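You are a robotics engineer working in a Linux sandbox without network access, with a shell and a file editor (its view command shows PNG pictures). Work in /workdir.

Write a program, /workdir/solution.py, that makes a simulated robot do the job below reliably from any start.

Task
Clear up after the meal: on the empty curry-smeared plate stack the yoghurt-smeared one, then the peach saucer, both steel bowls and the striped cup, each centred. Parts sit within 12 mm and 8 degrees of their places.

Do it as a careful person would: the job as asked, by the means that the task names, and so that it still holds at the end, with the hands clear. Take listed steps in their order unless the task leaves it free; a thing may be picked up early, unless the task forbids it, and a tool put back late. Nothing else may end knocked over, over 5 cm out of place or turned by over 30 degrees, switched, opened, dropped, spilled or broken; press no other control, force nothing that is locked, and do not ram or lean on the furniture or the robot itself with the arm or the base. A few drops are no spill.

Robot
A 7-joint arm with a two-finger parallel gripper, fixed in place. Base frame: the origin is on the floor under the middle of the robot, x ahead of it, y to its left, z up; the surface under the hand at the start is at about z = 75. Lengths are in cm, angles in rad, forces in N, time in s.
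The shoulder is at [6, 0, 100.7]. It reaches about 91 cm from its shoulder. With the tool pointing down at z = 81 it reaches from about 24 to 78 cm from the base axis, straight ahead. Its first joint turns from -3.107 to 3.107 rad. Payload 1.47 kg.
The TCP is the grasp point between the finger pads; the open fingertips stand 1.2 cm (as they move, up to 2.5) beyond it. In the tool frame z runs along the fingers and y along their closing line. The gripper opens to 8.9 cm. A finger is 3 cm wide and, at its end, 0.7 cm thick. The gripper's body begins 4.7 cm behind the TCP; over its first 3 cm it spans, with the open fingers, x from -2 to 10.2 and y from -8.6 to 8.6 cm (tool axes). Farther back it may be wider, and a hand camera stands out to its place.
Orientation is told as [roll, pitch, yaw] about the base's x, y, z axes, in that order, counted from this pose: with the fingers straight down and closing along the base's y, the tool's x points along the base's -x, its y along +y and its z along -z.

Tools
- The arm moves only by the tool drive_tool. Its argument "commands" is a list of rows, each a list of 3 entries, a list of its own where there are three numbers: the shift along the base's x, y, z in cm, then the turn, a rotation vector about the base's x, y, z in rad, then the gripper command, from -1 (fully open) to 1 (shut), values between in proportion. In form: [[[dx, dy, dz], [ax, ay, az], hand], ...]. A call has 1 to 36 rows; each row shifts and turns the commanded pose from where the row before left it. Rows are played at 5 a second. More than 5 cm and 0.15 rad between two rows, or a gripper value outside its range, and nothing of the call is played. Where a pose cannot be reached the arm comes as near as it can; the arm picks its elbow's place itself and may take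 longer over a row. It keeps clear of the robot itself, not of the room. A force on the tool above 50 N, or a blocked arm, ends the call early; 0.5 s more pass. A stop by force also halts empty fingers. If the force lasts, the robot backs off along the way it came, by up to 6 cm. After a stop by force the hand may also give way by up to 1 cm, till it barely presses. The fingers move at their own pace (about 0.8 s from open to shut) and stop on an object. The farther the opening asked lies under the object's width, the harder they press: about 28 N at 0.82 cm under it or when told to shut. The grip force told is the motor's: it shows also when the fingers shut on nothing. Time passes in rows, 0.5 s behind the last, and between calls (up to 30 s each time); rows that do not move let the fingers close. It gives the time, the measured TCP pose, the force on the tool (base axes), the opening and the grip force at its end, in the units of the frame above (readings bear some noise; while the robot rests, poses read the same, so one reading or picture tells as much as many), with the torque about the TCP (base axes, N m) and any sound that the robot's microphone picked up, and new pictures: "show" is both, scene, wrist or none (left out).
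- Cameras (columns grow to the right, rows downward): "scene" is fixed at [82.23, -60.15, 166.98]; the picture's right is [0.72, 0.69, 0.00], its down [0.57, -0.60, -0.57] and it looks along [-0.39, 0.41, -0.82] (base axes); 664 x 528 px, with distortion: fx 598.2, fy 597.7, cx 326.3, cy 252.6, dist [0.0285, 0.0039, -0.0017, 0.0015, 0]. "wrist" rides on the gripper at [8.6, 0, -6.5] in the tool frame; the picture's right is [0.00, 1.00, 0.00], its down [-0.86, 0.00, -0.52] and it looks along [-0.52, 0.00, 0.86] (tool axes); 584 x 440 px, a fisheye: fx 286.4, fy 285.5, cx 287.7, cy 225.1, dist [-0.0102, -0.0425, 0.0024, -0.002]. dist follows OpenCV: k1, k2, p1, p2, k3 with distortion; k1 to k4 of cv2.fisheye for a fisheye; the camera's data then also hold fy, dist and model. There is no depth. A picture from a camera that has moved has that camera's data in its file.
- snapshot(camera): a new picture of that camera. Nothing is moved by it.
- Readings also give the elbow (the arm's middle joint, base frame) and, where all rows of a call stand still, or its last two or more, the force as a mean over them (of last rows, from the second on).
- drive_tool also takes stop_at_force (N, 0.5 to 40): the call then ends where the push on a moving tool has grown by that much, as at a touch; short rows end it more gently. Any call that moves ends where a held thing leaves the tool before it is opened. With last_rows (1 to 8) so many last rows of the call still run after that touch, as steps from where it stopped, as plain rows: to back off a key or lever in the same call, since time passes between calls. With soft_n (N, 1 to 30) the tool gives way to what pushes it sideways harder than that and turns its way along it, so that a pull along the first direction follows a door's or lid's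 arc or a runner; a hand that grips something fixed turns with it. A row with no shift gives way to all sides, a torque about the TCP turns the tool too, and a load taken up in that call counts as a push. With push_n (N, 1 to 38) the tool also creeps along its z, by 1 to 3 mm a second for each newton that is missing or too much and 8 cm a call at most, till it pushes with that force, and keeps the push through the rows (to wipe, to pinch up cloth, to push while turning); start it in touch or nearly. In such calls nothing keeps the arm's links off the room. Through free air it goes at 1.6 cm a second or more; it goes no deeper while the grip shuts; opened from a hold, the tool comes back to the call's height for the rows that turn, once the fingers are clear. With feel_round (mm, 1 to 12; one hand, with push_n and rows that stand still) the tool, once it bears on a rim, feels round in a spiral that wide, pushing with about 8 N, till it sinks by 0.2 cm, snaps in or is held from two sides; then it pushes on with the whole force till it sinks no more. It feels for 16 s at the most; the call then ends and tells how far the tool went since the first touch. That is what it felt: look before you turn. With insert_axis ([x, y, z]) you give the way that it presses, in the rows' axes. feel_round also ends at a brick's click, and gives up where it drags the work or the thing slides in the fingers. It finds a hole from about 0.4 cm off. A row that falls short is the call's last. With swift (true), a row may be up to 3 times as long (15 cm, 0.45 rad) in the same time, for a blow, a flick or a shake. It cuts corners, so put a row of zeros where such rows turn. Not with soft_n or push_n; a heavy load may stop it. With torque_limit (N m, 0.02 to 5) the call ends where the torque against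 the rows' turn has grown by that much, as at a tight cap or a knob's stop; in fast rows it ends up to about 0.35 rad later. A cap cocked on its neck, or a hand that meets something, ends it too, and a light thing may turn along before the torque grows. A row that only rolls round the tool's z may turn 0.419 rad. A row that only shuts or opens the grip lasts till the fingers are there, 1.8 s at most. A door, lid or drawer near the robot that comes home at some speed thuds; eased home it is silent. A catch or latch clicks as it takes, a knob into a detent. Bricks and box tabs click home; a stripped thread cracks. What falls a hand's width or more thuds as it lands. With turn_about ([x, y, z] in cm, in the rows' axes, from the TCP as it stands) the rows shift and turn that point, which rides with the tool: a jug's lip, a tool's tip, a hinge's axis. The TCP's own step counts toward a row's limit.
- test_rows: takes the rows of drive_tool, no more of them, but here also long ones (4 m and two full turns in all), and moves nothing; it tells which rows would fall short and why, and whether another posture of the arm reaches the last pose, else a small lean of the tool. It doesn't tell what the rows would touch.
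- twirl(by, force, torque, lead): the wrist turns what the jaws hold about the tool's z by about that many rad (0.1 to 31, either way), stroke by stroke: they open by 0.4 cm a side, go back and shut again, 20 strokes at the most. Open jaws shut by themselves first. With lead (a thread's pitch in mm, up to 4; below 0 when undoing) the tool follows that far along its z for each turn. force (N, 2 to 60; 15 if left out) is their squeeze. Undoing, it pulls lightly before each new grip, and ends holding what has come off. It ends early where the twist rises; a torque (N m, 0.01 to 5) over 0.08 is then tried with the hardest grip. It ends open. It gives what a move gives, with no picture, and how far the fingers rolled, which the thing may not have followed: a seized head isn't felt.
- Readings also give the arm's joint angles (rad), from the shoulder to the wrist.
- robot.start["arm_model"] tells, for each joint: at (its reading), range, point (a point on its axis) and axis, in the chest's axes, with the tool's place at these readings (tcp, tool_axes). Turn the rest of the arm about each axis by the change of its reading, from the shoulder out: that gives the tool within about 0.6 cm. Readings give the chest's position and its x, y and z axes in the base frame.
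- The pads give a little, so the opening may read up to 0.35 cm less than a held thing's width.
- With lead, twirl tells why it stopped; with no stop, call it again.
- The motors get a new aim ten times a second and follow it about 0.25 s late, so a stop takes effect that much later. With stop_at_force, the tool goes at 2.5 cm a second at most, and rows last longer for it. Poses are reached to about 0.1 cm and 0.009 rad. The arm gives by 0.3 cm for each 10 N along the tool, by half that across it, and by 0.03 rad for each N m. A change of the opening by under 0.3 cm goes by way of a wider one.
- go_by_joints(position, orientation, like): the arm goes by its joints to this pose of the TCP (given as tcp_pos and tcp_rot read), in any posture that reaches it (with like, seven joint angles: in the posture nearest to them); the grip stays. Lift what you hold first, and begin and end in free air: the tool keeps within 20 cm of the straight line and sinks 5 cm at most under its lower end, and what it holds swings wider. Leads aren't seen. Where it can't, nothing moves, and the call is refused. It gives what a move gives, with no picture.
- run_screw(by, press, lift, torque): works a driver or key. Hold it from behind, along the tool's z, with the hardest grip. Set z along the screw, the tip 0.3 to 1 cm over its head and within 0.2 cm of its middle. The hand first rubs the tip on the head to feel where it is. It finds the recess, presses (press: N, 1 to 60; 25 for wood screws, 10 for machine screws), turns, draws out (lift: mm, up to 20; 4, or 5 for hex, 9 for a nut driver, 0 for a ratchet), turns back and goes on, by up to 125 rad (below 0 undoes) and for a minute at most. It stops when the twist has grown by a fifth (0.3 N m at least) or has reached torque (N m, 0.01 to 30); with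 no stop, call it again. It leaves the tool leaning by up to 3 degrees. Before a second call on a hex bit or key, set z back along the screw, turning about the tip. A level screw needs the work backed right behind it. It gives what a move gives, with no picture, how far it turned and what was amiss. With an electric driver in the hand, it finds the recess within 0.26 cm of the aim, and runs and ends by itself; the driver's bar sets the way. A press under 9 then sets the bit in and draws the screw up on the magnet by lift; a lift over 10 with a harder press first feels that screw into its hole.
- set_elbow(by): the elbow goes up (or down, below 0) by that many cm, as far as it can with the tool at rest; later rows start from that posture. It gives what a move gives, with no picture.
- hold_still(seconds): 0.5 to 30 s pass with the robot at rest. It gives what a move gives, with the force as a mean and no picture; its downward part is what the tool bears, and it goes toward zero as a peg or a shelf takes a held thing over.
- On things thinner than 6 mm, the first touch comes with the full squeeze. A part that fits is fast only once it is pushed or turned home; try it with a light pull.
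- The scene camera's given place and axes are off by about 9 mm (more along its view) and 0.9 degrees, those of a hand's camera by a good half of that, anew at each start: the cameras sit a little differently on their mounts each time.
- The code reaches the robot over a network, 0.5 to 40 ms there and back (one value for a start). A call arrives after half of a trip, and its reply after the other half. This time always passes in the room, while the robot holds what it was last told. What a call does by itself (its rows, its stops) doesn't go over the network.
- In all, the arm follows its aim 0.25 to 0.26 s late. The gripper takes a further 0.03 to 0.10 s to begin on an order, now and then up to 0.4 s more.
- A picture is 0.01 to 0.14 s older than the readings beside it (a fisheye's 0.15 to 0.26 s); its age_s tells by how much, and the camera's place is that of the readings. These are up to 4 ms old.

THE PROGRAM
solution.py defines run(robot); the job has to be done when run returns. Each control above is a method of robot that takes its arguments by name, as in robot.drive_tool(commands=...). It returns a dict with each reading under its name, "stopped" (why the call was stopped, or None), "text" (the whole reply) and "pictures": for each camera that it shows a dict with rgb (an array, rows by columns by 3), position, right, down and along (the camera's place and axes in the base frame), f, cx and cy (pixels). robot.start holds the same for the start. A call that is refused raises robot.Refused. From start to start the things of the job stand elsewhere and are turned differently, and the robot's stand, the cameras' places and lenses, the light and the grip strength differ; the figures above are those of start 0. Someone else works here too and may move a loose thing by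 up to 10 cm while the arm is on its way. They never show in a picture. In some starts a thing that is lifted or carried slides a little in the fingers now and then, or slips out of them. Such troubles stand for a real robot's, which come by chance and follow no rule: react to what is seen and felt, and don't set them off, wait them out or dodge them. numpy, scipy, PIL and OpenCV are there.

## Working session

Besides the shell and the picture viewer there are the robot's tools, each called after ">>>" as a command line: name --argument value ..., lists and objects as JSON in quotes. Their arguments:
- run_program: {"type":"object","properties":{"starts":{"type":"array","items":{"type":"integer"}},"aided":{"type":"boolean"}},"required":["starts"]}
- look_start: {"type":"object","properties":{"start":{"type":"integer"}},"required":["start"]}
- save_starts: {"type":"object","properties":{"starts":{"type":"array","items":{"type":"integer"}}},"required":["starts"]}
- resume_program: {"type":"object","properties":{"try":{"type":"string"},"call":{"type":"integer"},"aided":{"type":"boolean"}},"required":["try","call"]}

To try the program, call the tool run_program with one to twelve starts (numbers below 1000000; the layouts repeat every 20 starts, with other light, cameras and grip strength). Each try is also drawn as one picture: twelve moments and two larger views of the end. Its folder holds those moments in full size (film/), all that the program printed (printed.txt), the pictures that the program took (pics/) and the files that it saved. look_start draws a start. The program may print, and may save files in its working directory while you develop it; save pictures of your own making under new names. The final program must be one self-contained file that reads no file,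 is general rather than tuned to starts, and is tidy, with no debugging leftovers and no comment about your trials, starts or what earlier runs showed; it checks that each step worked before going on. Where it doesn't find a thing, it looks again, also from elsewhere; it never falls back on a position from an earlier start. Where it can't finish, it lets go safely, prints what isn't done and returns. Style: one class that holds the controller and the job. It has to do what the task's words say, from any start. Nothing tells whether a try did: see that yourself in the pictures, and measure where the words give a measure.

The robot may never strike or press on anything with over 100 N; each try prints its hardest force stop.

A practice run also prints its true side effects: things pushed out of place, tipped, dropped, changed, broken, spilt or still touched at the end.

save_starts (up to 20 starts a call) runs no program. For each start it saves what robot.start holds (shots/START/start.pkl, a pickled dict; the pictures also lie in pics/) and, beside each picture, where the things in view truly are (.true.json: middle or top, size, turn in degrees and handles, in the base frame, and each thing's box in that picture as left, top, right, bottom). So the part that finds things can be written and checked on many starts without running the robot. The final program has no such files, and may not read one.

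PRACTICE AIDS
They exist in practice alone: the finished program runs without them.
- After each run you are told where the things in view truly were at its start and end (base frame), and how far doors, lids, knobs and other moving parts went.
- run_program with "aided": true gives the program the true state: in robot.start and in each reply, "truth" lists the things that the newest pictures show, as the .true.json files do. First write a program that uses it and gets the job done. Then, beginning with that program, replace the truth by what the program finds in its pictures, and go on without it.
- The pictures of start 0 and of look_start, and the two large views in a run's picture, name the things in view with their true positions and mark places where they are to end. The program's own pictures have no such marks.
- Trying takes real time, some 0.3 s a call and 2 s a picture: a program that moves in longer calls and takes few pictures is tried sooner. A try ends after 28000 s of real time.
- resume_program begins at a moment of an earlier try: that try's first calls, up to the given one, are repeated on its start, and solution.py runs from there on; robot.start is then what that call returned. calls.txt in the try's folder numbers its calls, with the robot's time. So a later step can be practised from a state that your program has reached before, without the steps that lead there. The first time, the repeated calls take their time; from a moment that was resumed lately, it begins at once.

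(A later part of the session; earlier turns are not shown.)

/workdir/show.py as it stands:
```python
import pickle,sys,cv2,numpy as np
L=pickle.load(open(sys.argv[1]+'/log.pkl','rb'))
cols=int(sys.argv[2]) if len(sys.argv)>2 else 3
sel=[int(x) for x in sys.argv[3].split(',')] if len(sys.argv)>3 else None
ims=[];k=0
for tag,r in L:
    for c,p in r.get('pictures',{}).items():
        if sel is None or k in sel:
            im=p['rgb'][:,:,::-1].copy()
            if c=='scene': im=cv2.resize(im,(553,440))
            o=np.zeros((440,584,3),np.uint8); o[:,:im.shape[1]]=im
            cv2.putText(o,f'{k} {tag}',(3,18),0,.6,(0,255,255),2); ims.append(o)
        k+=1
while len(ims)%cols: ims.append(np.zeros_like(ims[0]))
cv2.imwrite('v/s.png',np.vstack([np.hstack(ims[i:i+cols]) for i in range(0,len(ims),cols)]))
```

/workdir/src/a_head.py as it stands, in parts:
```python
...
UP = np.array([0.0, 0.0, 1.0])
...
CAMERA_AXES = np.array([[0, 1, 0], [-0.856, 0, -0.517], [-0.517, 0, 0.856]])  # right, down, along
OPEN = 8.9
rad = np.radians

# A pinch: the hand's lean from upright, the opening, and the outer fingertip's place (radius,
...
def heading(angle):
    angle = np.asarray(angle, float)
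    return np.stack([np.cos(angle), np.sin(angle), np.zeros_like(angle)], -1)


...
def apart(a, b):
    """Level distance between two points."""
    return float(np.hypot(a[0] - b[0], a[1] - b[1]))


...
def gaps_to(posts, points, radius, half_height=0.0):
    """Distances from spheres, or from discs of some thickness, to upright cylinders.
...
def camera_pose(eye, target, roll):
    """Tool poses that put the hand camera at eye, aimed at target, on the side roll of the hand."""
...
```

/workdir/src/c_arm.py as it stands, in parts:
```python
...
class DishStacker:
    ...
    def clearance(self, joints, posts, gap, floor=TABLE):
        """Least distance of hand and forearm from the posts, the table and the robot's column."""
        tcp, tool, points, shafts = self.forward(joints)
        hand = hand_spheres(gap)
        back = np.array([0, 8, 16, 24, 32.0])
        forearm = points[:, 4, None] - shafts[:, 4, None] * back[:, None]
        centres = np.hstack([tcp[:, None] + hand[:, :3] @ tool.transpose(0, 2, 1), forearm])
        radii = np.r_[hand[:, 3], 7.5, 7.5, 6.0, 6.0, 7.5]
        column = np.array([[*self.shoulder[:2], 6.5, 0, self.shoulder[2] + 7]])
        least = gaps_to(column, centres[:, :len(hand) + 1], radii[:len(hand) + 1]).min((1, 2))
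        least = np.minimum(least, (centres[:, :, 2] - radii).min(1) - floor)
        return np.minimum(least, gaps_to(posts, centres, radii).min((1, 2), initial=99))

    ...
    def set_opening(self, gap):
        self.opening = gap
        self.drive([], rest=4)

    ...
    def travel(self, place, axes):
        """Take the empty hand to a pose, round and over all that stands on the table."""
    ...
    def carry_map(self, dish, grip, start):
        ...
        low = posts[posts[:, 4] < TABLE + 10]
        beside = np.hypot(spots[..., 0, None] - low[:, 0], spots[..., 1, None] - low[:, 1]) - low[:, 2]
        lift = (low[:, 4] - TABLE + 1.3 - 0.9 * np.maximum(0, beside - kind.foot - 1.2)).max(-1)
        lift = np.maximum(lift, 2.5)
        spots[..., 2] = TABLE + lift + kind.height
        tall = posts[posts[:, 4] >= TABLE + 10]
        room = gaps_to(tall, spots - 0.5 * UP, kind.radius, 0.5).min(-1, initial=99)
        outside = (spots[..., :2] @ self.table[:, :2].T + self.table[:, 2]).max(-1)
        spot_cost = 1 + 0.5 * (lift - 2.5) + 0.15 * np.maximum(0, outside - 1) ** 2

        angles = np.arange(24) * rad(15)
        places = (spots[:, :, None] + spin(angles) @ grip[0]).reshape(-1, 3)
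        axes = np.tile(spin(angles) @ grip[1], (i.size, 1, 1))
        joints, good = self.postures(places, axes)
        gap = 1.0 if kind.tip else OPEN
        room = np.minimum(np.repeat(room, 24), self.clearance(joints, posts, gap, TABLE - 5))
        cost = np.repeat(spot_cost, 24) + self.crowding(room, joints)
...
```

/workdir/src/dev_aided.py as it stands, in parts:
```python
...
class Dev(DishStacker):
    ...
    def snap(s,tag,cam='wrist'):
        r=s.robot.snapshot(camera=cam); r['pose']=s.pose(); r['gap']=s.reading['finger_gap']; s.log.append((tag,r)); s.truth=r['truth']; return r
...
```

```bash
            lean = sum(step[2] for step in dish.kind.release)
            poses.append((places + 2.5 * out + 3 * UP, turn(lean * np.cross(UP, out)) @ axes, 3.5))
        return self.sweep_costs(poses, self.posts(without=[dish] + self.stacked))

    def set_down_pose(self, dish, grip):
        """Tool pose at which a dish, held level by grip, stands in the middle of the stack."""
        kind = dish.kind
        seat = self.things["curry plate"].centre * [1, 1, 0] + (TABLE + self.seat_height(dish)) * UP
        if not kind.dip:
            return seat + kind.height * UP + grip[0], grip[1]
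        out = unit(grip[0] * [1, 1, 0])
        dip = turn(-kind.dip * np.cross(UP, out))
        arm = grip[0] + kind.height * UP + kind.foot * out
        return seat - kind.foot * out + (dip @ arm[..., None])[..., 0], dip @ grip[1]

    def seat_height(self, dish):
        """How high over the table the foot of the dish belongs in the stack."""
        below = [thing for thing in self.stacked if thing is not dish]
        return sum(under.kind.floor if under.kind is over.kind else min(under.kind.floor, 0.43)
                   for under, over in zip(below, below[1:] + [dish]))

    def choose_grip(self, dish):
        """The pose from which the dish is best taken, given the way to the stack and the room there."""
        kind, frame = dish.kind, upright_to(dish.normal)
        first = dish.handle if dish.handle is not None else self.random.uniform(0, rad(15))
        posts = self.posts(without=[dish])
        choices = []
        for side in (1, -1) if kind.tip else (1,):
            place, axes = (spin(first) @ part for part in grip_in_dish(kind, side))
            sag = turn(kind.sag * np.cross(UP, heading(first)))
            hanging = (place, sag @ axes)
            grid = self.carry_map(dish, hanging, dish.centre)
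            turns = frame @ spin(grid.angles)
            places, tools = dish.centre + turns @ place, turns @ axes
            back = places - 3.5 * tools[:, :, 2]
            costs = self.sweep_costs([(places, tools, kind.gap), (back, tools, kind.gap),
                                      (back + 7 * UP, tools, kind.gap)], posts)
            if kind.tip is None:
                across = abs(np.cos(grid.angles))
                costs += np.where(across < 0.72, 40 * across ** 2, np.inf)
            total, way = self.cheapest_way(grid, costs, self.set_down_costs(dish, hanging, grid.angles))
            choices.append((total, turns[way[0] % 24] @ place, tools[way[0] % 24]))
        total, offset, axes = min(choices, key=lambda choice: choice[0])
        if not total < 5000:
            raise Trouble(f"there is no room to take the {dish.name}")
        return offset, axes

E
cat > src/e_job.py <<'E'
    # ------------------------------------------------------------ handling a dish

    def holding(self, dish):
        low, high = dish.kind.held
        return low < self.reading["finger_gap"] < high and self.reading["finger_force"] > 5

    def pick_up(self, dish):
        """Take the dish and lift it; it is looked at again just before the fingers go in."""
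        kind = dish.kind
        for _ in range(4):
            offset, axes = self.choose_grip(dish)
            planned = dish.centre.copy()
            self.set_opening(kind.gap)
            self.travel(planned + offset - 3.5 * axes[:, 2] + 7 * UP, axes)
            if not self.refresh(dish):
                self.locate(dish)
            elif apart(dish.centre, planned) < 1.2:
                break
        else:
            raise Trouble(f"the {dish.name} doesn't stay in one place")
        place = dish.centre + offset
        if self.drive([(place - 3.5 * axes[:, 2], axes, kind.gap)], pace=0.5, touch=6):
            raise Trouble(f"the hand met something over the {dish.name}")
        self.drive([(place, axes, kind.gap)], pace=0.5, touch=4)
        if np.linalg.norm(self.pose()[0] - place) > 0.9:
            raise Trouble(f"the fingers met something on their way to the {dish.name}")
        place = self.aim[0]
        if kind.tip is None:
            self.set_opening(2 * kind.radius - 0.9)
            self.shift(2.5 * UP, pace=0.8, rest=2)
            sag = np.eye(3)
        else:
            self.set_opening(0.0)
            sag = turn(kind.sag * np.cross(UP, unit(offset * [1, 1, 0])))
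            self.drive([(place + 0.8 * UP, axes, 0.0), (place + 2.8 * UP, sag @ axes, 0.0)],
                       pace=0.6, rest=2)
        if not self.holding(dish):
            raise Trouble(f"the fingers missed the {dish.name}")
        tool = sag @ axes
        dish.in_hand = (-tool.T @ offset, tool.T @ dish.normal)

    def level_grip(self, dish):
        """Look at the dish in the hand; gives the tool's pose, counted from its levelled rim."""
        self.see_in_hand(dish)
        place, axes = self.pose()
        dish.centre, dish.normal = place + axes @ dish.in_hand[0], axes @ dish.in_hand[1]
        level = upright_to(dish.normal).T
        return level @ (place - dish.centre), level @ axes

    def carry(self, dish):
        """Bring the held dish over the stack."""
        grip = self.level_grip(dish)
        grid = self.carry_map(dish, grip, dish.centre)
        total, way = self.cheapest_way(grid, np.where(grid.angles == 0, 0, np.inf),
                                       self.set_down_costs(dish, grip, grid.angles))
        if not np.isfinite(total):
            raise Trouble(f"there is no way to carry the {dish.name}")
        first = way[0]
        self.drive([(grid.places[first], grid.axes[first], self.opening)], pace=1.0)
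        at = 0
        while at < len(way) - 1:
            at = self.next_stop(grid, way, at)
            self.hop(grid.joints[way[at]], grid.places[way[at]], grid.axes[way[at]])
            place, axes = self.pose()
            dish.centre = place + axes @ dish.in_hand[0]
            if not self.holding(dish):
                raise Trouble(f"the {dish.name} slipped out")

    def next_stop(self, grid, way, at):
        """The farthest node of a way that one move by the joints reaches without leaving it."""
        for to in range(min(at + 5, len(way) - 1), at + 1, -1):
            nodes = way[at:to + 1]
            tcp, tool, _, _ = self.forward(np.linspace(grid.joints[way[at]], grid.joints[way[to]], len(nodes)))
            off = tcp - grid.places[nodes]
            tipped = abs(tool[:, 2] - grid.axes[nodes][:, 2]).max()
            if np.hypot(off[:, 0], off[:, 1]).max() < 1.3 and off[:, 2].min() > -0.6 and tipped < 0.04:
                return to
        return at + 1

    def set_down(self, dish):
        """Centre the held dish over the stack, lower it till it touches, and let go."""
        kind = dish.kind
        for _ in range(3):
            place, axes = self.set_down_pose(dish, self.level_grip(dish))
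            now = self.pose()
            turned = Rotation.from_matrix(axes @ now[1].T).magnitude()
            if apart(place, now[0]) < 0.25 and turned < rad(2.5):
                break
            over = np.r_[place[:2], max(now[0][2], place[2] + 2.5)]
            self.aim = now
            self.drive([(over, axes, self.opening)], pace=1.0, rest=2)
        self.aim = self.pose()
        if not self.drive([(place - 0.8 * UP, axes, self.opening)], pace=0.3, touch=2):
            raise Trouble(f"the {dish.name} met nothing where the stack should be")
        self.let_go(dish)

    def let_go(self, dish):
        """Open, and draw the outer finger from under the rim while it turns steep, so it drags nothing."""
        place, axes = self.aim = self.pose()
        dish.centre, dish.normal = place + axes @ dish.in_hand[0], UP.copy()
        centre, dish.in_hand = dish.in_hand[0], None
        if dish.kind.release is None:
            self.set_opening(OPEN)
            self.shift(7 * UP, pace=1.0)
            return
        out = unit(-(axes @ centre) * [1, 1, 0])
        side = np.sign(axes[:, 1] @ (out - UP))

        def outer_tip(gap):
            return np.array([0, side * gap / 2, fingertip_reach(gap)])

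        self.opening = self.reading["finger_gap"]
        tip, steps = place + axes @ outer_tip(self.opening), []
        for outward, rise, lean, gap in dish.kind.release:
            tip = tip + outward * out + rise * UP
            axes = turn(lean * np.cross(UP, out)) @ axes
            steps.append((tip - axes @ outer_tip(gap), axes, gap))
        self.drive(steps[:1], pace=0.3, rest=2)
        self.drive(steps[1:-1], pace=0.5)
        self.drive(steps[-1:])

E
cat > src/dev_aided.py <<'E'

import pickle, time
np.set_printoptions(precision=2,suppress=True,linewidth=200)
TEAL=Record(name='teal',radius=7.6,height=21.8,parts=[(0,2.5,0,2),(9,1.4,-16,-2),(11.6,1.4,-13.5,-3),(-8.5,2.5,-4,0)])
PINK=Record(name='pink',radius=8.4,height=24,parts=[(0,6.5,0,2.5),(10,1.5,-17,-2),(13,1.5,-15,-4),(-8.5,2,-4,0)])
PIN=Record(name='pin',radius=1.5,height=2.9)
CUP.parts=[(5,1.3,-5,-0.5)]
class Dev(DishStacker):
    def __init__(s,robot):
        super().__init__(robot); s.log=[]; s.out=open('log.txt','w'); s.tag=''; s.truth=robot.start['truth']
    def say(s,*a): print(*a,file=s.out,flush=True)
    def command(s,name,**k):
        t0=s.reading['time_s']
        try: r=super().command(name,**k)
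        except Trouble as e: s.say('REFUSED',name,k,e); raise
        x=''
        if name=='go_by_joints': x=f"dq {abs(s.joints()-k['like']).max():.2f} dp {np.linalg.norm(s.pose()[0]-k['position']):.2f}"
        s.say('   .',name[:5],f"t {r['time_s']} dt {r['time_s']-t0:.1f}",s.pose()[0],r['finger_gap'],r['contact_force'],x,(r['stopped'] or '')[:60],[v for k,v in r.items() if 'reach' in k] or '')
        return r
    def snap(s,tag,cam='wrist'):
        r=s.robot.snapshot(camera=cam); r['pose']=s.pose(); r['gap']=s.reading['finger_gap']; s.log.append((tag,r)); s.truth=r['truth']; return r
    def true(s,dish,near=None):
        n=dish.name.rstrip(' 12'); ts=[t for t in s.truth if t['name']==n]
        near=dish.centre if near is None else near
        if not ts: return None
        t=max(ts,key=lambda t:t['centre'][2]-(0 if apart(t['centre'],near)<5 else apart(t['centre'],near)*10))
        c=np.array(t['centre'])+[0,0,dish.kind.height/2]
        if dish.kind is CUP: c=c-1.35*heading(rad(t['yaw']))
        return c,t
    def refresh(s,dish,tag='hover'):
        s.snap(tag+' '+dish.name); r=s.true(dish)
        if r is None: return False
        if apart(r[0],dish.centre)>1: s.say('MOVED',dish.name,dish.centre,r[0])
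        dish.centre=r[0]
        if dish.kind is CUP: dish.handle=rad(r[1]['yaw'])
        return True
    def locate(s,dish):
        s.travel(*s.viewpoint(dish.centre)); s.refresh(dish,'look')
    def see_in_hand(s,dish):
        s.snap('hand '+dish.name); p,R=s.pose(); c0=p+R@dish.in_hand[0]; n0=R@dish.in_hand[1]
        c,t=s.true(dish,c0); out=unit((p-c)*[1,1,0]); n=turn(-rad(t['tilt'])*np.cross(UP,out))@UP
        s.say('HAND',dish.name,'true-pred',c-c0,'tilt',t['tilt'],'pred',round(np.degrees(tilt_of(n0)),1),'gap',s.reading['finger_gap'])
        if apart(c,c0)<4: dish.in_hand=(R.T@(c+(n-UP)*dish.kind.height/2-p),R.T@n if abs(t['tilt']-np.degrees(tilt_of(n0)))>2 and tilt_of(n0)<.03 and dish.kind is not CUP else dish.in_hand[1])
    def let_go(s,dish):
        s.snap('down '+dish.name); c,t=s.true(dish); s.say('DOWN',dish.name,c-s.things['curry plate'].centre,t['tilt']); super().let_go(dish)
    def survey(s):
        s.shift((112-s.aim[0][2])*UP,pace=4)
        p=s.robot.start['pictures']['scene']; a=p['position']+p['along']*(TABLE-p['position'][2])/p['along'][2]-s.shoulder
        az=np.arctan2(a[1],a[0]); s.say('az',az); T={}
        s.things={'x':Record(kind=Record(radius=200),centre=np.array([0,0,102.]),normal=UP,handle=None)}; s.things={}
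        for d in (-1.1,-.55,0,.55,1.1):
            eye=s.shoulder*[1,1,0]+40*heading(az+d)+126*UP
            s.travel(*camera_pose(eye,eye+9*heading(az+d)-51*UP,az+d)); s.snap('survey')
            for t in s.truth: T[t['name'],tuple(t['centre'])]=t
        T=list(T.values()); k=0
        def add(n,kind,c,h=None): s.things[n]=Record(name=n,kind=kind,centre=np.array([c[0],c[1],TABLE+kind.height]),normal=UP.copy(),handle=h,in_hand=None)
        for t in T:
            n,c=t['name'],np.array(t['centre']); y=rad(t.get('yaw',0))
            if n.endswith('plate') and n[0] in 'cy' and n[:4]!='chic': add(n,PLATE,c)
            if n=='peach saucer': add(n,SAUCER,c)
            if n=='steel bowl': k+=1; add(n+f' {k}',BOWL,c)
            if n=='striped cup': add(n,CUP,c-1.35*heading(y),y)
            if n=='water jug' and t['size'][2]<23: add('teal',TEAL,c+1.6*heading(y),y+np.pi)
            if n=='water jug' and t['size'][2]>23: add('pink',PINK,c+2.2*heading(y),y+np.pi)
            if n=='holder cap':
                for i in range(3): add(f'pin{i}',PIN,c+(1+2.2*i)*heading(y+np.pi/2))
        s.table=ConvexHull([t.centre[:2] for t in s.things.values()]).equations
    def job(s):
        s.survey(); s.stacked=[s.things['curry plate']]
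        for n in ('yoghurt plate','peach saucer','steel bowl 1','steel bowl 2','striped cup'):
            d=s.things[n]
            for k in range(3):
                try:
                    s.say('==',n); s.locate(d); s.pick_up(d); s.carry(d); s.set_down(d)
                    C=s.things['curry plate']; s.travel(*s.viewpoint(C.centre,slant=rad(30))); s.refresh(d,'check'); c,t=s.true(d); s.refresh(C,'base'); s.log.pop()
                    s.say('PLACED',n,c-C.centre,'tilt',t['tilt']); s.stacked.append(d); break
                except Trouble as e:
                    s.say('TROUBLE',n,e); s.snap('trouble'); s.say('   ',s.true(d)); s.aim=s.pose(); s.set_opening(max(d.kind.gap,3)); s.shift(6*UP); s.snap('trouble2'); s.refresh(d)
        s.snap('end'); 
        for d in s.stacked:
            r=s.true(d)
            if r: s.say('END',d.name,r[0]-s.things['curry plate'].centre,r[1]['tilt'])
def run(robot):
    d=Dev(robot); t=time.time()
    try: d.job()
    finally: d.say('real',time.time()-t); pickle.dump(d.log,open('log.pkl','wb'))
E
cat src/a_head.py src/c_arm.py src/e_job.py src/dev_aided.py > solution.py; python3 - <<'E'
import pickle,time,types
exec(open('/workdir/solution.py').read())
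st=pickle.load(open('/workdir/shots/10/start.pkl','rb')); st['truth']=[]
d=Dev(types.SimpleNamespace(start=st))
def add(n,kind,c,h=None): d.things[n]=Record(name=n,kind=kind,centre=np.array([c[0],c[1],TABLE+kind.height]),normal=UP.copy(),handle=h,in_hand=None)
add('curry plate',PLATE,(29.6,38.3));add('y',PLATE,(29.6,19.5));add('s',SAUCER,(42,51));add('b1',BOWL,(28.4,-21.9));add('b2',BOWL,(57.4,-2.8));add('c',CUP,(28.2,3.9),rad(-80))
add('teal',TEAL,(47.5,29.4),rad(208));add('pink',PINK,(55.1,13),rad(182))
for i in range(3): add(f'pin{i}',PIN,np.array([25.5,51.6,0])+(1+2.2*i)*heading(rad(41)))
d.table=ConvexHull([t.centre[:2] for t in d.things.values()]).equations
d.stacked=[d.things['curry plate']]
cw=d.cheapest_way
def spy(g,a,b):
    t,w=cw(g,a,b); print('  cost',round(t),'start',a[w[0]%24].round(),'goal',b[w[-1]%24].round(),[tuple(g.places[n].round().astype(int).tolist()) for n in w[::4]],g.joints[w[0]],g.joints[w[-1]]); return t,w
d.cheapest_way=spy
for n in ('y','s','b1','b2','c'):
    t=time.time(); D=d.things[n]; o,a=d.choose_grip(D); print(n,o,np.degrees(np.arctan2(o[1],o[0])).round(),time.time()-t, d.viewpoint(D.centre)[0])
    D.centre=d.stacked[0].centre*[1,1,0]+(TABLE+d.seat_height(D)+D.kind.height)*UP; d.stacked.append(D)
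E
```

```text
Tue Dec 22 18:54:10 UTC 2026
  cost 57 start 0.0 goal 0.0 [(21, 23, 82), (17, 30, 82), (19, 39, 82)] [ 1.69  0.14  0.    2.68 -0.99  1.3  -1.86] [ 1.66  0.55  0.    2.02 -0.97  1.43 -2.09]
  cost 57 start 0.0 goal 0.0 [(21, 23, 82), (17, 30, 82), (19, 39, 82)] [ 1.69  0.14  0.    2.68 -0.99  1.3   1.28] [ 1.66  0.55  0.    2.02 -0.97  1.43  1.05]
y [-8.14  3.03  0.33] 160.0 0.9762401580810547 [26.81 20.24 93.05]
  cost 54 start 3.0 goal 0.0 [(37, 56, 81), (28, 50, 83)] [ 1.39  1.39  0.    0.53 -0.88  1.82 -2.56] [ 1.54  0.68  0.    1.7  -0.74  1.59 -2.14]
  cost 54 start 3.0 goal 0.0 [(37, 56, 81), (28, 50, 83)] [ 1.39  1.39  0.    0.53 -0.88  1.82  0.58] [ 1.54  0.68  0.    1.7  -0.74  1.59  1.  ]
s [-5.37  4.66  1.02] 139.0 0.78643798828125 [37.38 48.2  91.76]
  cost 152 start 0.0 goal 0.0 [(31, -18, 81), (37, -7, 81), (33, 3, 86), (28, 12, 87), (29, 23, 81), (26, 32, 83), (26, 42, 83)] [-0.28 -0.11  0.    2.72 -0.8   0.86 -2.28] [ 1.35  0.39  0.    1.96 -0.54  1.18 -2.28]
  cost 163 start 0.0 goal 0.0 [(31, -18, 81), (34, -7, 81), (30, 3, 87), (26, 13, 87), (25, 23, 81), (26, 32, 83), (26, 42, 83)] [-0.28 -0.11  0.    2.72 -0.8   0.86  0.86] [ 1.35  0.39  0.    1.96 -0.54  1.18  0.86]
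b1 [2.47 4.38 0.65] 61.0 1.7734735012054443 [ 30.62 -12.35  90.22]
  cost 434 start 0.0 goal 0.0 [(56, -8, 81), (45, -6, 81), (40, 2, 82), (36, 12, 81), (29, 19, 82), (23, 26, 83), (27, 40, 84), (32, 44, 84)] [-0.36  0.42  0.    2.03  0.77  0.93 -0.65] [ 0.95  0.73  0.    1.35  0.09  1.65 -1.43]
  cost 259 start 0.0 goal 0.0 [(60, -7, 81), (49, -5, 81), (40, 1, 85), (33, 8, 86), (29, 17, 81), (25, 26, 83), (28, 41, 84), (31, 45, 84)] [-0.3   0.78  0.    1.38  0.39  1.45  2.17] [ 1.03  0.74  0.    1.32 -0.01  1.67  1.55]
b2 [ 2.53 -4.34  0.65] -60.0 1.5288496017456055 [54.8  -7.54 92.66]
  cost 245 start 118.0 goal 0.0 [(28, 4, 83), (31, 14, 83), (27, 24, 84), (27, 33, 87)] [ 0.17 -0.69  0.    3.05  0.    0.78 -1.83] [1.02 0.07 0.   2.26 0.   0.81 0.32]
c [ 0.   0.  -1.2] 0.0 0.5262374877929688 [31.    8.52 96.46]
```

>>> run_program --starts '[10,5]' --aided true

```text
start 10: the program crashed; ended at 178 s after 137 calls; force stops 0; side effects: none; picture: runs/007_start10/film.png
truly, at the start (base frame, cm): curry plate middle [29.6, 38.3, 76.4], turned -50.0 degrees; yoghurt plate middle [29.6, 19.5, 76.4], turned -15.0 degrees; peach saucer middle [45.7, 50.8, 76.1], turned -92.0 degrees; steel bowl middle [28.4, -21.9, 76.5], turned -91.0 degrees; steel bowl middle [57.4, -2.8, 76.5], turned -88.0 degrees; striped cup middle [28.4, 2.6, 78.4], turned -80.0 degrees; jug lid middle [55.1, 13.0, 99.7], turned 2.0 degrees; jug lid middle [48.2, 29.8, 97.0], turned 28.0 degrees; water jug middle [52.9, 12.9, 86.9], turned 2.0 degrees; water jug middle [46.0, 28.6, 85.9], turned 28.0 degrees; paper scrap middle [32.5, -4.7, 75.1], its own corners [[32.8, -1.4, 75.0], [29.2, -5.5, 75.0], [32.3, -8.1, 75.0], [35.8, -3.9, 75.0]], 100% lying open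; newspaper sheet middle [40.3, -11.1, 75.1], its own corners [[40.1, 1.8, 75.1], [27.6, -8.8, 75.2], [40.5, -24.0, 75.0], [53.0, -13.4, 75.3]], 100% lying open; plastic wrapper middle [38.6, -25.0, 75.2], its own corners [[35.5, -18.1, 75.5], [35.7, -32.0, 75.2], [41.7, -31.9, 75.0], [41.4, -18.0, 75.2]], 100% lying open; potato piece middle [72.7, 25.3, 77.7], turned -128.0 degrees
truly, at the end (base frame, cm): curry plate middle [33.6, 38.2, 76.4], turned -52.0 degrees; yoghurt plate middle [33.7, 38.2, 77.0], turned -4.0 degrees; peach saucer middle [33.2, 38.5, 77.2], turned -95.0 degrees; steel bowl middle [32.3, 37.8, 78.1], turned 25.0 degrees; steel bowl middle [32.3, 37.8, 78.7], turned 70.0 degrees; striped cup middle [28.4, 2.6, 78.4], turned -80.0 degrees; holder cap middle [25.5, 51.6, 76.4], turned -49.0 degrees; toothpick holder middle [27.9, 53.9, 76.4], turned -46.0 degrees; water jug middle [46.1, 28.5, 85.9], turned 28.0 degrees; jug lid middle [48.3, 29.7, 97.0], turned 28.0 degrees; pizza box inner wall middle [37.5, 63.1, 75.1], turned to -0.0 degrees (shut 90.0, open 0.0); pizza box wall top middle [37.5, 66.0, 75.1], turned to -0.0 degrees (shut 90.0, open 0.0); pizza box front wall middle [37.5, 69.0, 75.1], turned to -0.0 degrees (shut 90.0, open 0.0); pizza box left front ear middle [25.7, 69.1, 75.1], turned to -0.0 degrees (shut 90.0, open 0.0); pizza box right front ear middle [49.3, 69.1, 75.1], turned to -0.0 degrees (shut 90.0, open 0.0); chutney pot middle [56.5, 65.5, 76.4], turned -90.0 degrees
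truly, parts that move: pizza box inner wall turns from 90 (shut) to 0 (open) degrees: -0 at the start, -0 to -0 on the way, -0 at the end; pizza box left front ear turns from 90 (shut) to 0 (open) degrees: -0 at the start, -0 to -0 on the way, -0 at the end; pizza box wall top turns from 90 (shut) to 0 (open) degrees: -0 at the start, -0 to -0 on the way, -0 at the end; pizza box front wall turns from 90 (shut) to 0 (open) degrees: -0 at the start, -0 to -0 on the way, -0 at the end; pizza box right front ear turns from 90 (shut) to 0 (open) degrees: -0 at the start, -0 to -0 on the way, -0 at the end; pizza box right side turns from 90 (shut) to 0 (open) degrees: 0 at the start, 0 to 0 on the way, 0 at the end
Traceback (most recent call last):
  File "solution.py", line 685, in job
    s.say('==',n); s.locate(d); s.pick_up(d); s.carry(d); s.set_down(d)
                                                          ~~~~~~~~~~^^^
  File "solution.py", line 581, in set_down
    self.drive([(over, axes, self.opening)], pace=1.0, rest=2)
    ~~~~~~~~~~^^^^^^^^^^^^^^^^^^^^^^^^^^^^^^^^^^^^^^^^^^^^^^^^
  File "solution.py", line 263, in drive
    raise Trouble(reply["stopped"] or "a pose was out of reach")
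<run_path>.Trouble: a pose was out of reach

During handling of the above exception, another exception occurred:

Traceback (most recent call last):
  File "solution.py", line 696, in run
    try: d.job()
         ~~~~~^^
  File "solution.py", line 689, in job
    s.say('TROUBLE',n,e); s.snap('trouble'); s.say('   ',s.true(d)); s.aim=s.pose(); s.set_opening(max(d.kind.gap,3)); s.shift(6*UP); s.snap('trouble2'); s.refresh(d)
                                                                                                                       ~~~~~~~^^^^^^
  File "solution.py", line 267, in shift
    return self.drive([(self.aim[0] + by, self.aim[1], self.opening)], **how)
           ~~~~~~~~~~^^^^^^^^^^^^^^^^^^^^^^^^^^^^^^^^^^^^^^^^^^^^^^^^^^^^^^^^
  File "solution.py", line 263, in drive
    raise Trouble(reply["stopped"] or "a pose was out of reach")
<run_path>.Trouble: a pose was out of reach

start 5: the program crashed; ended at 5 s after 5 calls; force stops 0; side effects: none; picture: runs/007_start5/film.png
truly, at the start (base frame, cm): curry plate middle [65.7, 2.6, 76.4], turned -95.0 degrees; yoghurt plate middle [52.4, -10.6, 76.4], turned -60.0 degrees; peach saucer middle [86.4, 0.4, 76.1], turned -139.0 degrees; steel bowl middle [21.7, -37.8, 76.5], turned -135.0 degrees; steel bowl middle [57.9, -48.3, 76.5], turned -132.0 degrees; striped cup middle [39.6, -21.8, 78.4], turned -125.0 degrees
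truly, at the end (base frame, cm): curry plate middle [65.7, 2.6, 76.4], turned -95.0 degrees; yoghurt plate middle [52.4, -10.6, 76.4], turned -60.0 degrees; peach saucer middle [86.4, 0.4, 76.1], turned -139.0 degrees; steel bowl middle [21.7, -37.8, 76.5], turned -135.0 degrees; steel bowl middle [57.9, -48.3, 76.5], turned -132.0 degrees; striped cup middle [39.6, -21.8, 78.4], turned -125.0 degrees; jug lid middle [65.8, -33.3, 99.7], turned -43.0 degrees; paper scrap middle [37.3, -29.9, 75.1], its own corners [[39.9, -27.7, 75.0], [34.4, -28.1, 75.0], [34.8, -32.1, 75.0], [40.3, -31.7, 75.0]], 100% lying open; newspaper sheet middle [38.3, -39.9, 75.1], its own corners [[47.4, -30.6, 75.1], [31.0, -29.2, 75.2], [29.3, -49.1, 75.0], [45.7, -50.5, 75.3]], 100% lying open; jug lid middle [72.8, -16.6, 97.0], turned -17.0 degrees; water jug middle [64.2, -31.8, 86.9], turned -43.0 degrees
Traceback (most recent call last):
  File "solution.py", line 696, in run
    try: d.job()
         ~~~~~^^
  File "solution.py", line 680, in job
    s.survey(); s.stacked=[s.things['curry plate']]
    ~~~~~~~~^^
  File "solution.py", line 664, in survey
    s.travel(*camera_pose(eye,eye+9*heading(az+d)-51*UP,az+d)); s.snap('survey')
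    ~~~~~~~~^^^^^^^^^^^^^^^^^^^^^^^^^^^^^^^^^^^^^^^^^^^^^^^^^^
  File "solution.py", line 320, in travel
    self.hop(goal[0], place, axes)
    ~~~~~~~~^^^^^^^^^^^^^^^^^^^^^^
  File "solution.py", line 278, in hop
    reply = self.command("go_by_joints", position=place.tolist(), orientation=angles.tolist(),
  File "solution.py", line 625, in command
    try: r=super().command(name,**k)
           ~~~~~~~~~~~~~~~^^^^^^^^^^
  File "solution.py", line 237, in command
    raise Trouble(f"the robot refused a move ({refusal})") from None
<run_path>.Trouble: the robot refused a move (it found no way there; nothing moved)
```

```bash
cd /workdir; for r in $(ls -d runs/* | tail -2); do echo $r; grep -v '^   \.' $r/log.txt | cut -c1-200; done
```

```text
runs/007_start10
az 0.42218474488569624
== yoghurt plate
HAND yoghurt plate true-pred [0.23 0.04 0.4 ] tilt 1 pred 0.1 gap 0.74
HAND yoghurt plate true-pred [-0.08 -0.04  0.05] tilt 1 pred 0.2 gap 0.74
HAND yoghurt plate true-pred [-0.23  0.05 -0.06] tilt 8 pred 8.1 gap 0.74
DOWN yoghurt plate [0.2  0.   1.62] 7
PLACED yoghurt plate [-0.1 -0.1  0.6] tilt 1
== peach saucer
HAND peach saucer true-pred [ 0.17 -0.22  1.06] tilt 3 pred 0.3 gap 0.42
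HAND peach saucer true-pred [ 0.07  0.04 -0.05] tilt 6 pred 0.1 gap 0.42
DOWN peach saucer [-0.1   0.    2.47] 6
PLACED peach saucer [-0.4   0.2   0.47] tilt 1
== steel bowl 1
HAND steel bowl 1 true-pred [-0.05 -0.02  0.34] tilt 5 pred 0.2 gap 0.62
HAND steel bowl 1 true-pred [ 0.1  -0.03 -0.14] tilt 10 pred 0.1 gap 0.54
HAND steel bowl 1 true-pred [ 0.07  0.04 -0.08] tilt 20 pred 0.1 gap 0.54
HAND steel bowl 1 true-pred [-0.07  0.03 -0.02] tilt 40 pred 0.1 gap 0.54
DOWN steel bowl 1 [-0.2  -0.1  10.72] 79
MOVED steel bowl 1 [29.64 38.32 88.41] [32.5 37.8 79.6]
MOVED curry plate [29.8  38.3  77.78] [33.6  38.2  77.78]
PLACED steel bowl 1 [-1.1  -0.4   1.82] tilt 1
== steel bowl 2
HAND steel bowl 2 true-pred [0.02 0.03 0.46] tilt 5 pred 0.2 gap 0.57
HAND steel bowl 2 true-pred [ 0.05 -0.01  0.  ] tilt 10 pred 0.2 gap 0.57
TROUBLE steel bowl 2 a pose was out of reach
    (array([33.6, 38.3, 84.5]), {'name': 'steel bowl', 'centre': [33.6, 38.3, 83.0], 'size': [9.6, 9.6, 3.0], 'yaw': 62.0, 'tilt': 17, 'foot_top_z': [80.1, 85.9]})
real 308.42029905319214
runs/007_start5
az -0.06122910745838628
REFUSED go_by_joints {'position': [21.05220329960822, -34.67316735834867, 115.44691903270484], 'orientation': [1.1102230246251565e-16, 0.7180071429135992, 1.9803635461314069], 'like': [-1.161281888310
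real 5.515286922454834
```

```bash
cd /workdir; cut -c1-330 runs/007_start5/log.txt; grep -n 'go_by' runs/007_start10/log.txt | cut -c1-110 | head -24;  grep 'go_by' runs/007_start10/log.txt | awk '{for(i=1;i<=NF;i++) if($i=="dq") printf "%s/%s ",$(i+1),$(i+3)}'; python3 -c "
import pickle;print(pickle.load(open('shots/5/start.pkl','rb'))['joint angles'],pickle.load(open('shots/10/start.pkl','rb'))['joint angles'])"
```

```text
   . drive t 0.9 dt 0.9 [ 33.57  14.77 111.93] 8.86 [0.3, 0.8, -0.3]   
az -0.06122910745838628
   . go_by t 2.3 dt 1.4 [ 38.98   3.53 112.3 ] 8.86 [0.5, 0.3, 0.3] dq 0.01 dp 0.04  
   . go_by t 3.7 dt 1.4 [ 39.47 -10.23 113.23] 8.86 [0.2, 0.3, 0.4] dq 0.01 dp 0.08  
   . go_by t 5.0 dt 1.3 [ 33.48 -24.1  114.28] 8.86 [-0.2, -0.5, 0.4] dq 0.02 dp 0.05  
REFUSED go_by_joints {'position': [21.05220329960822, -34.67316735834867, 115.44691903270484], 'orientation': [1.1102230246251565e-16, 0.7180071429135992, 1.9803635461314069], 'like': [-1.1612818883100327, -0.8643377431982296, 0.0, 2.5057812578677123, 5.716573054960256e-05, 0.7820792512542498, -0.00016903572864509342]} the robot
real 5.515286922454834
3:   . go_by t 2.6 dt 1.5 [ 41.77   1.72 112.92] 8.88 [-0.1, -0.7, 0.3] dq 0.01 dp 0.01  
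4:   . go_by t 4.2 dt 1.6 [ 41.89  -6.15 114.15] 8.88 [-0.6, -0.2, 0.2] dq 0.00 dp 0.04  
5:   . go_by t 5.7 dt 1.5 [ 40.04 -14.74 115.14] 8.88 [-1.0, 0.0, 0.5] dq 0.01 dp 0.04  
6:   . go_by t 7.1 dt 1.4 [ 35.43 -23.74 115.43] 8.88 [0.2, -0.4, -0.4] dq 0.01 dp 0.04  
7:   . go_by t 8.7 dt 1.6 [ 43.52  -4.75 115.41] 8.88 [-0.2, 0.0, -0.4] dq 0.01 dp 0.08  
8:   . go_by t 10.2 dt 1.5 [ 40.49  15.55 115.46] 8.88 [-0.6, 0.1, 0.6] dq 0.01 dp 0.06  
9:   . go_by t 11.8 dt 1.6 [ 27.26  31.22 115.44] 8.88 [0.4, -0.7, -0.5] dq 0.02 dp 0.04  
10:   . go_by t 13.2 dt 1.4 [  7.81  37.75 115.43] 8.88 [1.2, -0.7, -0.1] dq 0.03 dp 0.03  
12:   . go_by t 15.0 dt 1.8 [24.92 22.07 92.39] 8.88 [0.3, 0.7, 0.1] dq 0.02 dp 0.07  
14:   . go_by t 19.2 dt 1.1 [20.98 22.08 88.59] 2.01 [-0.7, 0.1, -0.3] dq 0.05 dp 0.07  
15:   . go_by t 20.3 dt 1.1 [18.54 22.85 87.15] 2.01 [-0.1, -0.2, -0.4] dq 0.06 dp 0.06  
22:   . go_by t 32.0 dt 0.8 [19.26 22.2  81.43] 0.74 [0.2, -0.5, -1.6] dq 0.12 dp 0.01  
23:   . go_by t 33.0 dt 1.0 [17.14 27.5  81.76] 0.74 [-0.1, -0.2, -2.6] dq 0.05 dp 0.07  
24:   . go_by t 34.0 dt 1.0 [17.12 35.43 81.72] 0.74 [-0.4, 0.4, -2.1] dq 0.04 dp 0.04  
25:   . go_by t 35.0 dt 1.0 [18.72 35.8  81.72] 0.74 [0.2, 1.0, -2.0] dq 0.04 dp 0.06  
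26:   . go_by t 35.9 dt 0.9 [20.76 38.57 81.74] 0.74 [0.5, 1.0, -1.1] dq 0.01 dp 0.09  
35:   . go_by t 46.8 dt 1.1 [22.8  40.41 91.6 ] 3.43 [0.2, -0.3, -0.7] dq 0.02 dp 0.06  
38:   . go_by t 49.0 dt 2.2 [38.51 48.63 90.97] 3.43 [0.3, 1.2, 0.0] dq 0.01 dp 0.14  
40:   . go_by t 56.4 dt 4.2 [37.09 55.05 87.65] 1.98 [-0.5, -0.2, 0.0] dq 0.05 dp 0.05  
47:   . go_by t 69.1 dt 1.2 [35.68 58.79 79.19] 0.42 [-0.5, -1.4, -0.5] dq 0.02 dp 0.08  
48:   . go_by t 70.0 dt 0.9 [26.05 58.99 80.84] 0.42 [-0.3, 0.0, -1.4] dq 0.03 dp 0.05  
49:   . go_by t 71.6 dt 1.6 [19.59 46.43 81.34] 0.42 [0.4, -0.1, -0.7] dq 0.04 dp 0.07  
50:   . go_by t 72.6 dt 1.0 [23.27 41.69 81.37] 0.42 [-0.4, 0.3, -1.3] dq 0.03 dp 0.06  
57:   . go_by t 81.2 dt 1.2 [24.55 43.03 91.6 ] 3.01 [0.5, -0.5, 0.7] dq 0.02 dp 0.08  
0.01/0.01 0.00/0.04 0.01/0.04 0.01/0.04 0.01/0.08 0.01/0.06 0.02/0.04 0.03/0.03 0.02/0.07 0.05/0.07 0.06/0.06 0.12/0.01 0.05/0.07 0.04/0.04 0.04/0.06 0.01/0.09 0.02/0.06 0.01/0.14 0.05/0.05 0.02/0.08 0.03/0.05 0.04/0.07 0.03/0.06 0.02/0.08 0.01/0.06 0.02/0.09 0.26/0.14 0.01/0.06 0.02/0.07 0.09/0.09 0.01/0.07 0.01/0.11 0.02/0.06 0.02/0.07 0.12/0.06 0.04/0.07 0.06/0.07 0.06/0.07 0.07/0.04 0.08/0.10 0.04/0.10 0.00/0.05 0.20/0.09 0.41/0.09 0.01/0.11 0.01/0.06 0.01/0.09 0.00/0.07 0.01/0.10 0.04/0.05 0.14/0.02 0.16/0.06 0.01/0.03 0.06/0.07 0.09/0.05 0.03/0.07 0.01/0.02 0.02/0.04 0.01/0.03 [1.093, -0.646, -0.443, 2.311, -0.264, 1.433, -2.374] [1.203, -0.621, -0.735, 2.241, -0.407, 1.403, -2.501]
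```

```bash
cd /workdir; python3 - <<'E'
import pickle,numpy as np
for s,(u,v) in ((3,(452,205)),(2,(460,187)),(7,(268,162)),(8,(538,168)),(9,(475,128)),(11,(108,180)),(5,(122,272)),(6,(762,235))):
    p=pickle.load(open(f'shots/{s}/start.pkl','rb'))['pictures']['scene']
    u*=664/800; v*=664/800
    d=p['along']+p['right']*(u-p['cx'])/p['f']+p['down']*(v-p['cy'])/p['f']
    print(s,(p['position']+d*(75-p['position'][2])/d[2]).round(1))
E
python3 show.py runs/007_start10 3 1,2,3,6,7,12,19,20,23
```

```text
3 [-7.6 17.7 75. ]
2 [-3.5 20.  75. ]
7 [-12.6  17.4  75. ]
8 [-7.3 17.  75. ]
9 [-12.   15.6  75. ]
11 [-10.8  18.6  75. ]
5 [-7.9 16.2 75. ]
6 [-9.2 19.4 75. ]
```

View /workdir/v/s.png

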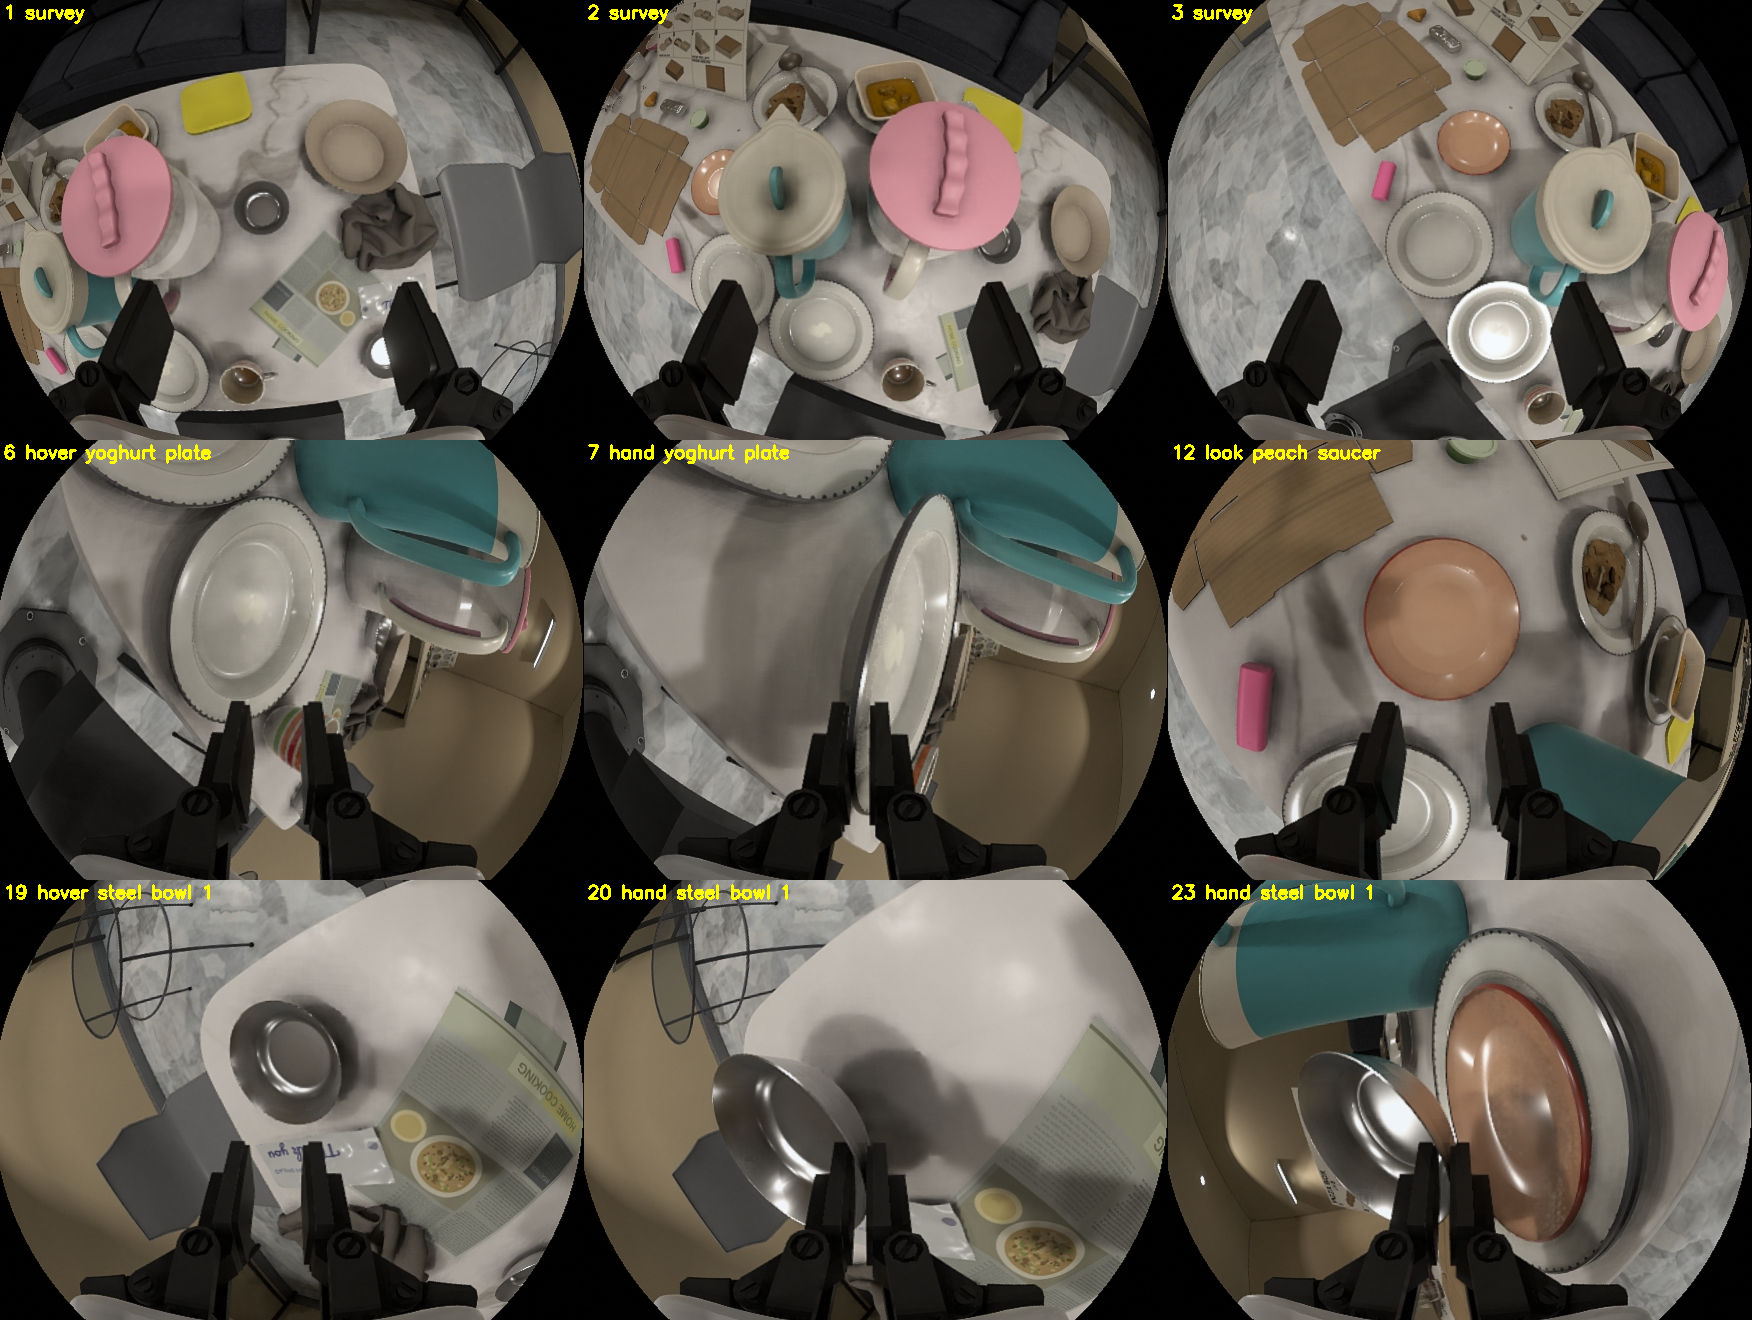

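```bash
cd /workdir; python3 - <<'E'
s=open('src/c_arm.py').read()
s=s.replace('''        """Least distance of hand and forearm from the posts, the table and the robot's column."""''','''        """Least distance of the arm from the posts, the table and the robot's own column and mast."""''')
s=s.replace('''        centres = np.hstack([tcp[:, None] + hand[:, :3] @ tool.transpose(0, 2, 1), forearm])
        radii = np.r_[hand[:, 3], 7.5, 7.5, 6.0, 6.0, 7.5]
''','''        upper = points[:, 1, None] + shafts[:, 2, None] * np.array([[14.0], [24.0]])
        centres = np.hstack([tcp[:, None] + hand[:, :3] @ tool.transpose(0, 2, 1), forearm,
                             points[:, 3, None], upper])
        radii = np.r_[hand[:, 3], 7.5, 7.5, 6.0, 6.0, 7.5, 8.5, 6.5, 6.5]
''')
s=s.replace('''        return np.minimum(least, gaps_to(posts, centres, radii).min((1, 2), initial=99))''','''        return np.minimum(least, gaps_to(np.vstack([posts, MAST]), centres, radii).min((1, 2)))''')
s=s.replace("1 + 0.5 * (lift - 2.5) +","1 + 0.3 * (lift - 2.5) ** 2 +")
open('src/c_arm.py','w').write(s)
s=open('src/a_head.py').read()
s=s.replace("OPEN = 8.9\n","OPEN = 8.9\nMAST = (-8.5, 17.5, 3.0, 0.0, 200.0)  # the pole on the robot's own stand\n")
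open('src/a_head.py','w').write(s)
s=open('src/dev_aided.py').read()
i=s.index("        if apart(c,c0)<4: dish.in_hand"); j=s.index("    def let_go")
s=s[:i]+"        if apart(c,c0)<4: dish.in_hand=(R.T@(c+(n0-UP)*dish.kind.height/2-p),dish.in_hand[1])\n"+s[j:]
i=s.index("        s.things={'x'"); j=s.index("            for t in s.truth: T[")
s=s[:i]+'''        s.set_opening(0.4)
        for d in (-1.0,-.5,0,.5,1.0):
            eye=s.shoulder*[1,1,0]+42*heading(az+d)+124*UP
            s.travel(*camera_pose(eye,eye+2*heading(az+d)-51*UP,az+d)); s.snap('survey')
'''+s[j:]
open('src/dev_aided.py','w').write(s)
E
cat src/a_head.py src/c_arm.py src/e_job.py src/dev_aided.py > solution.py
```

```text
(no output)
```

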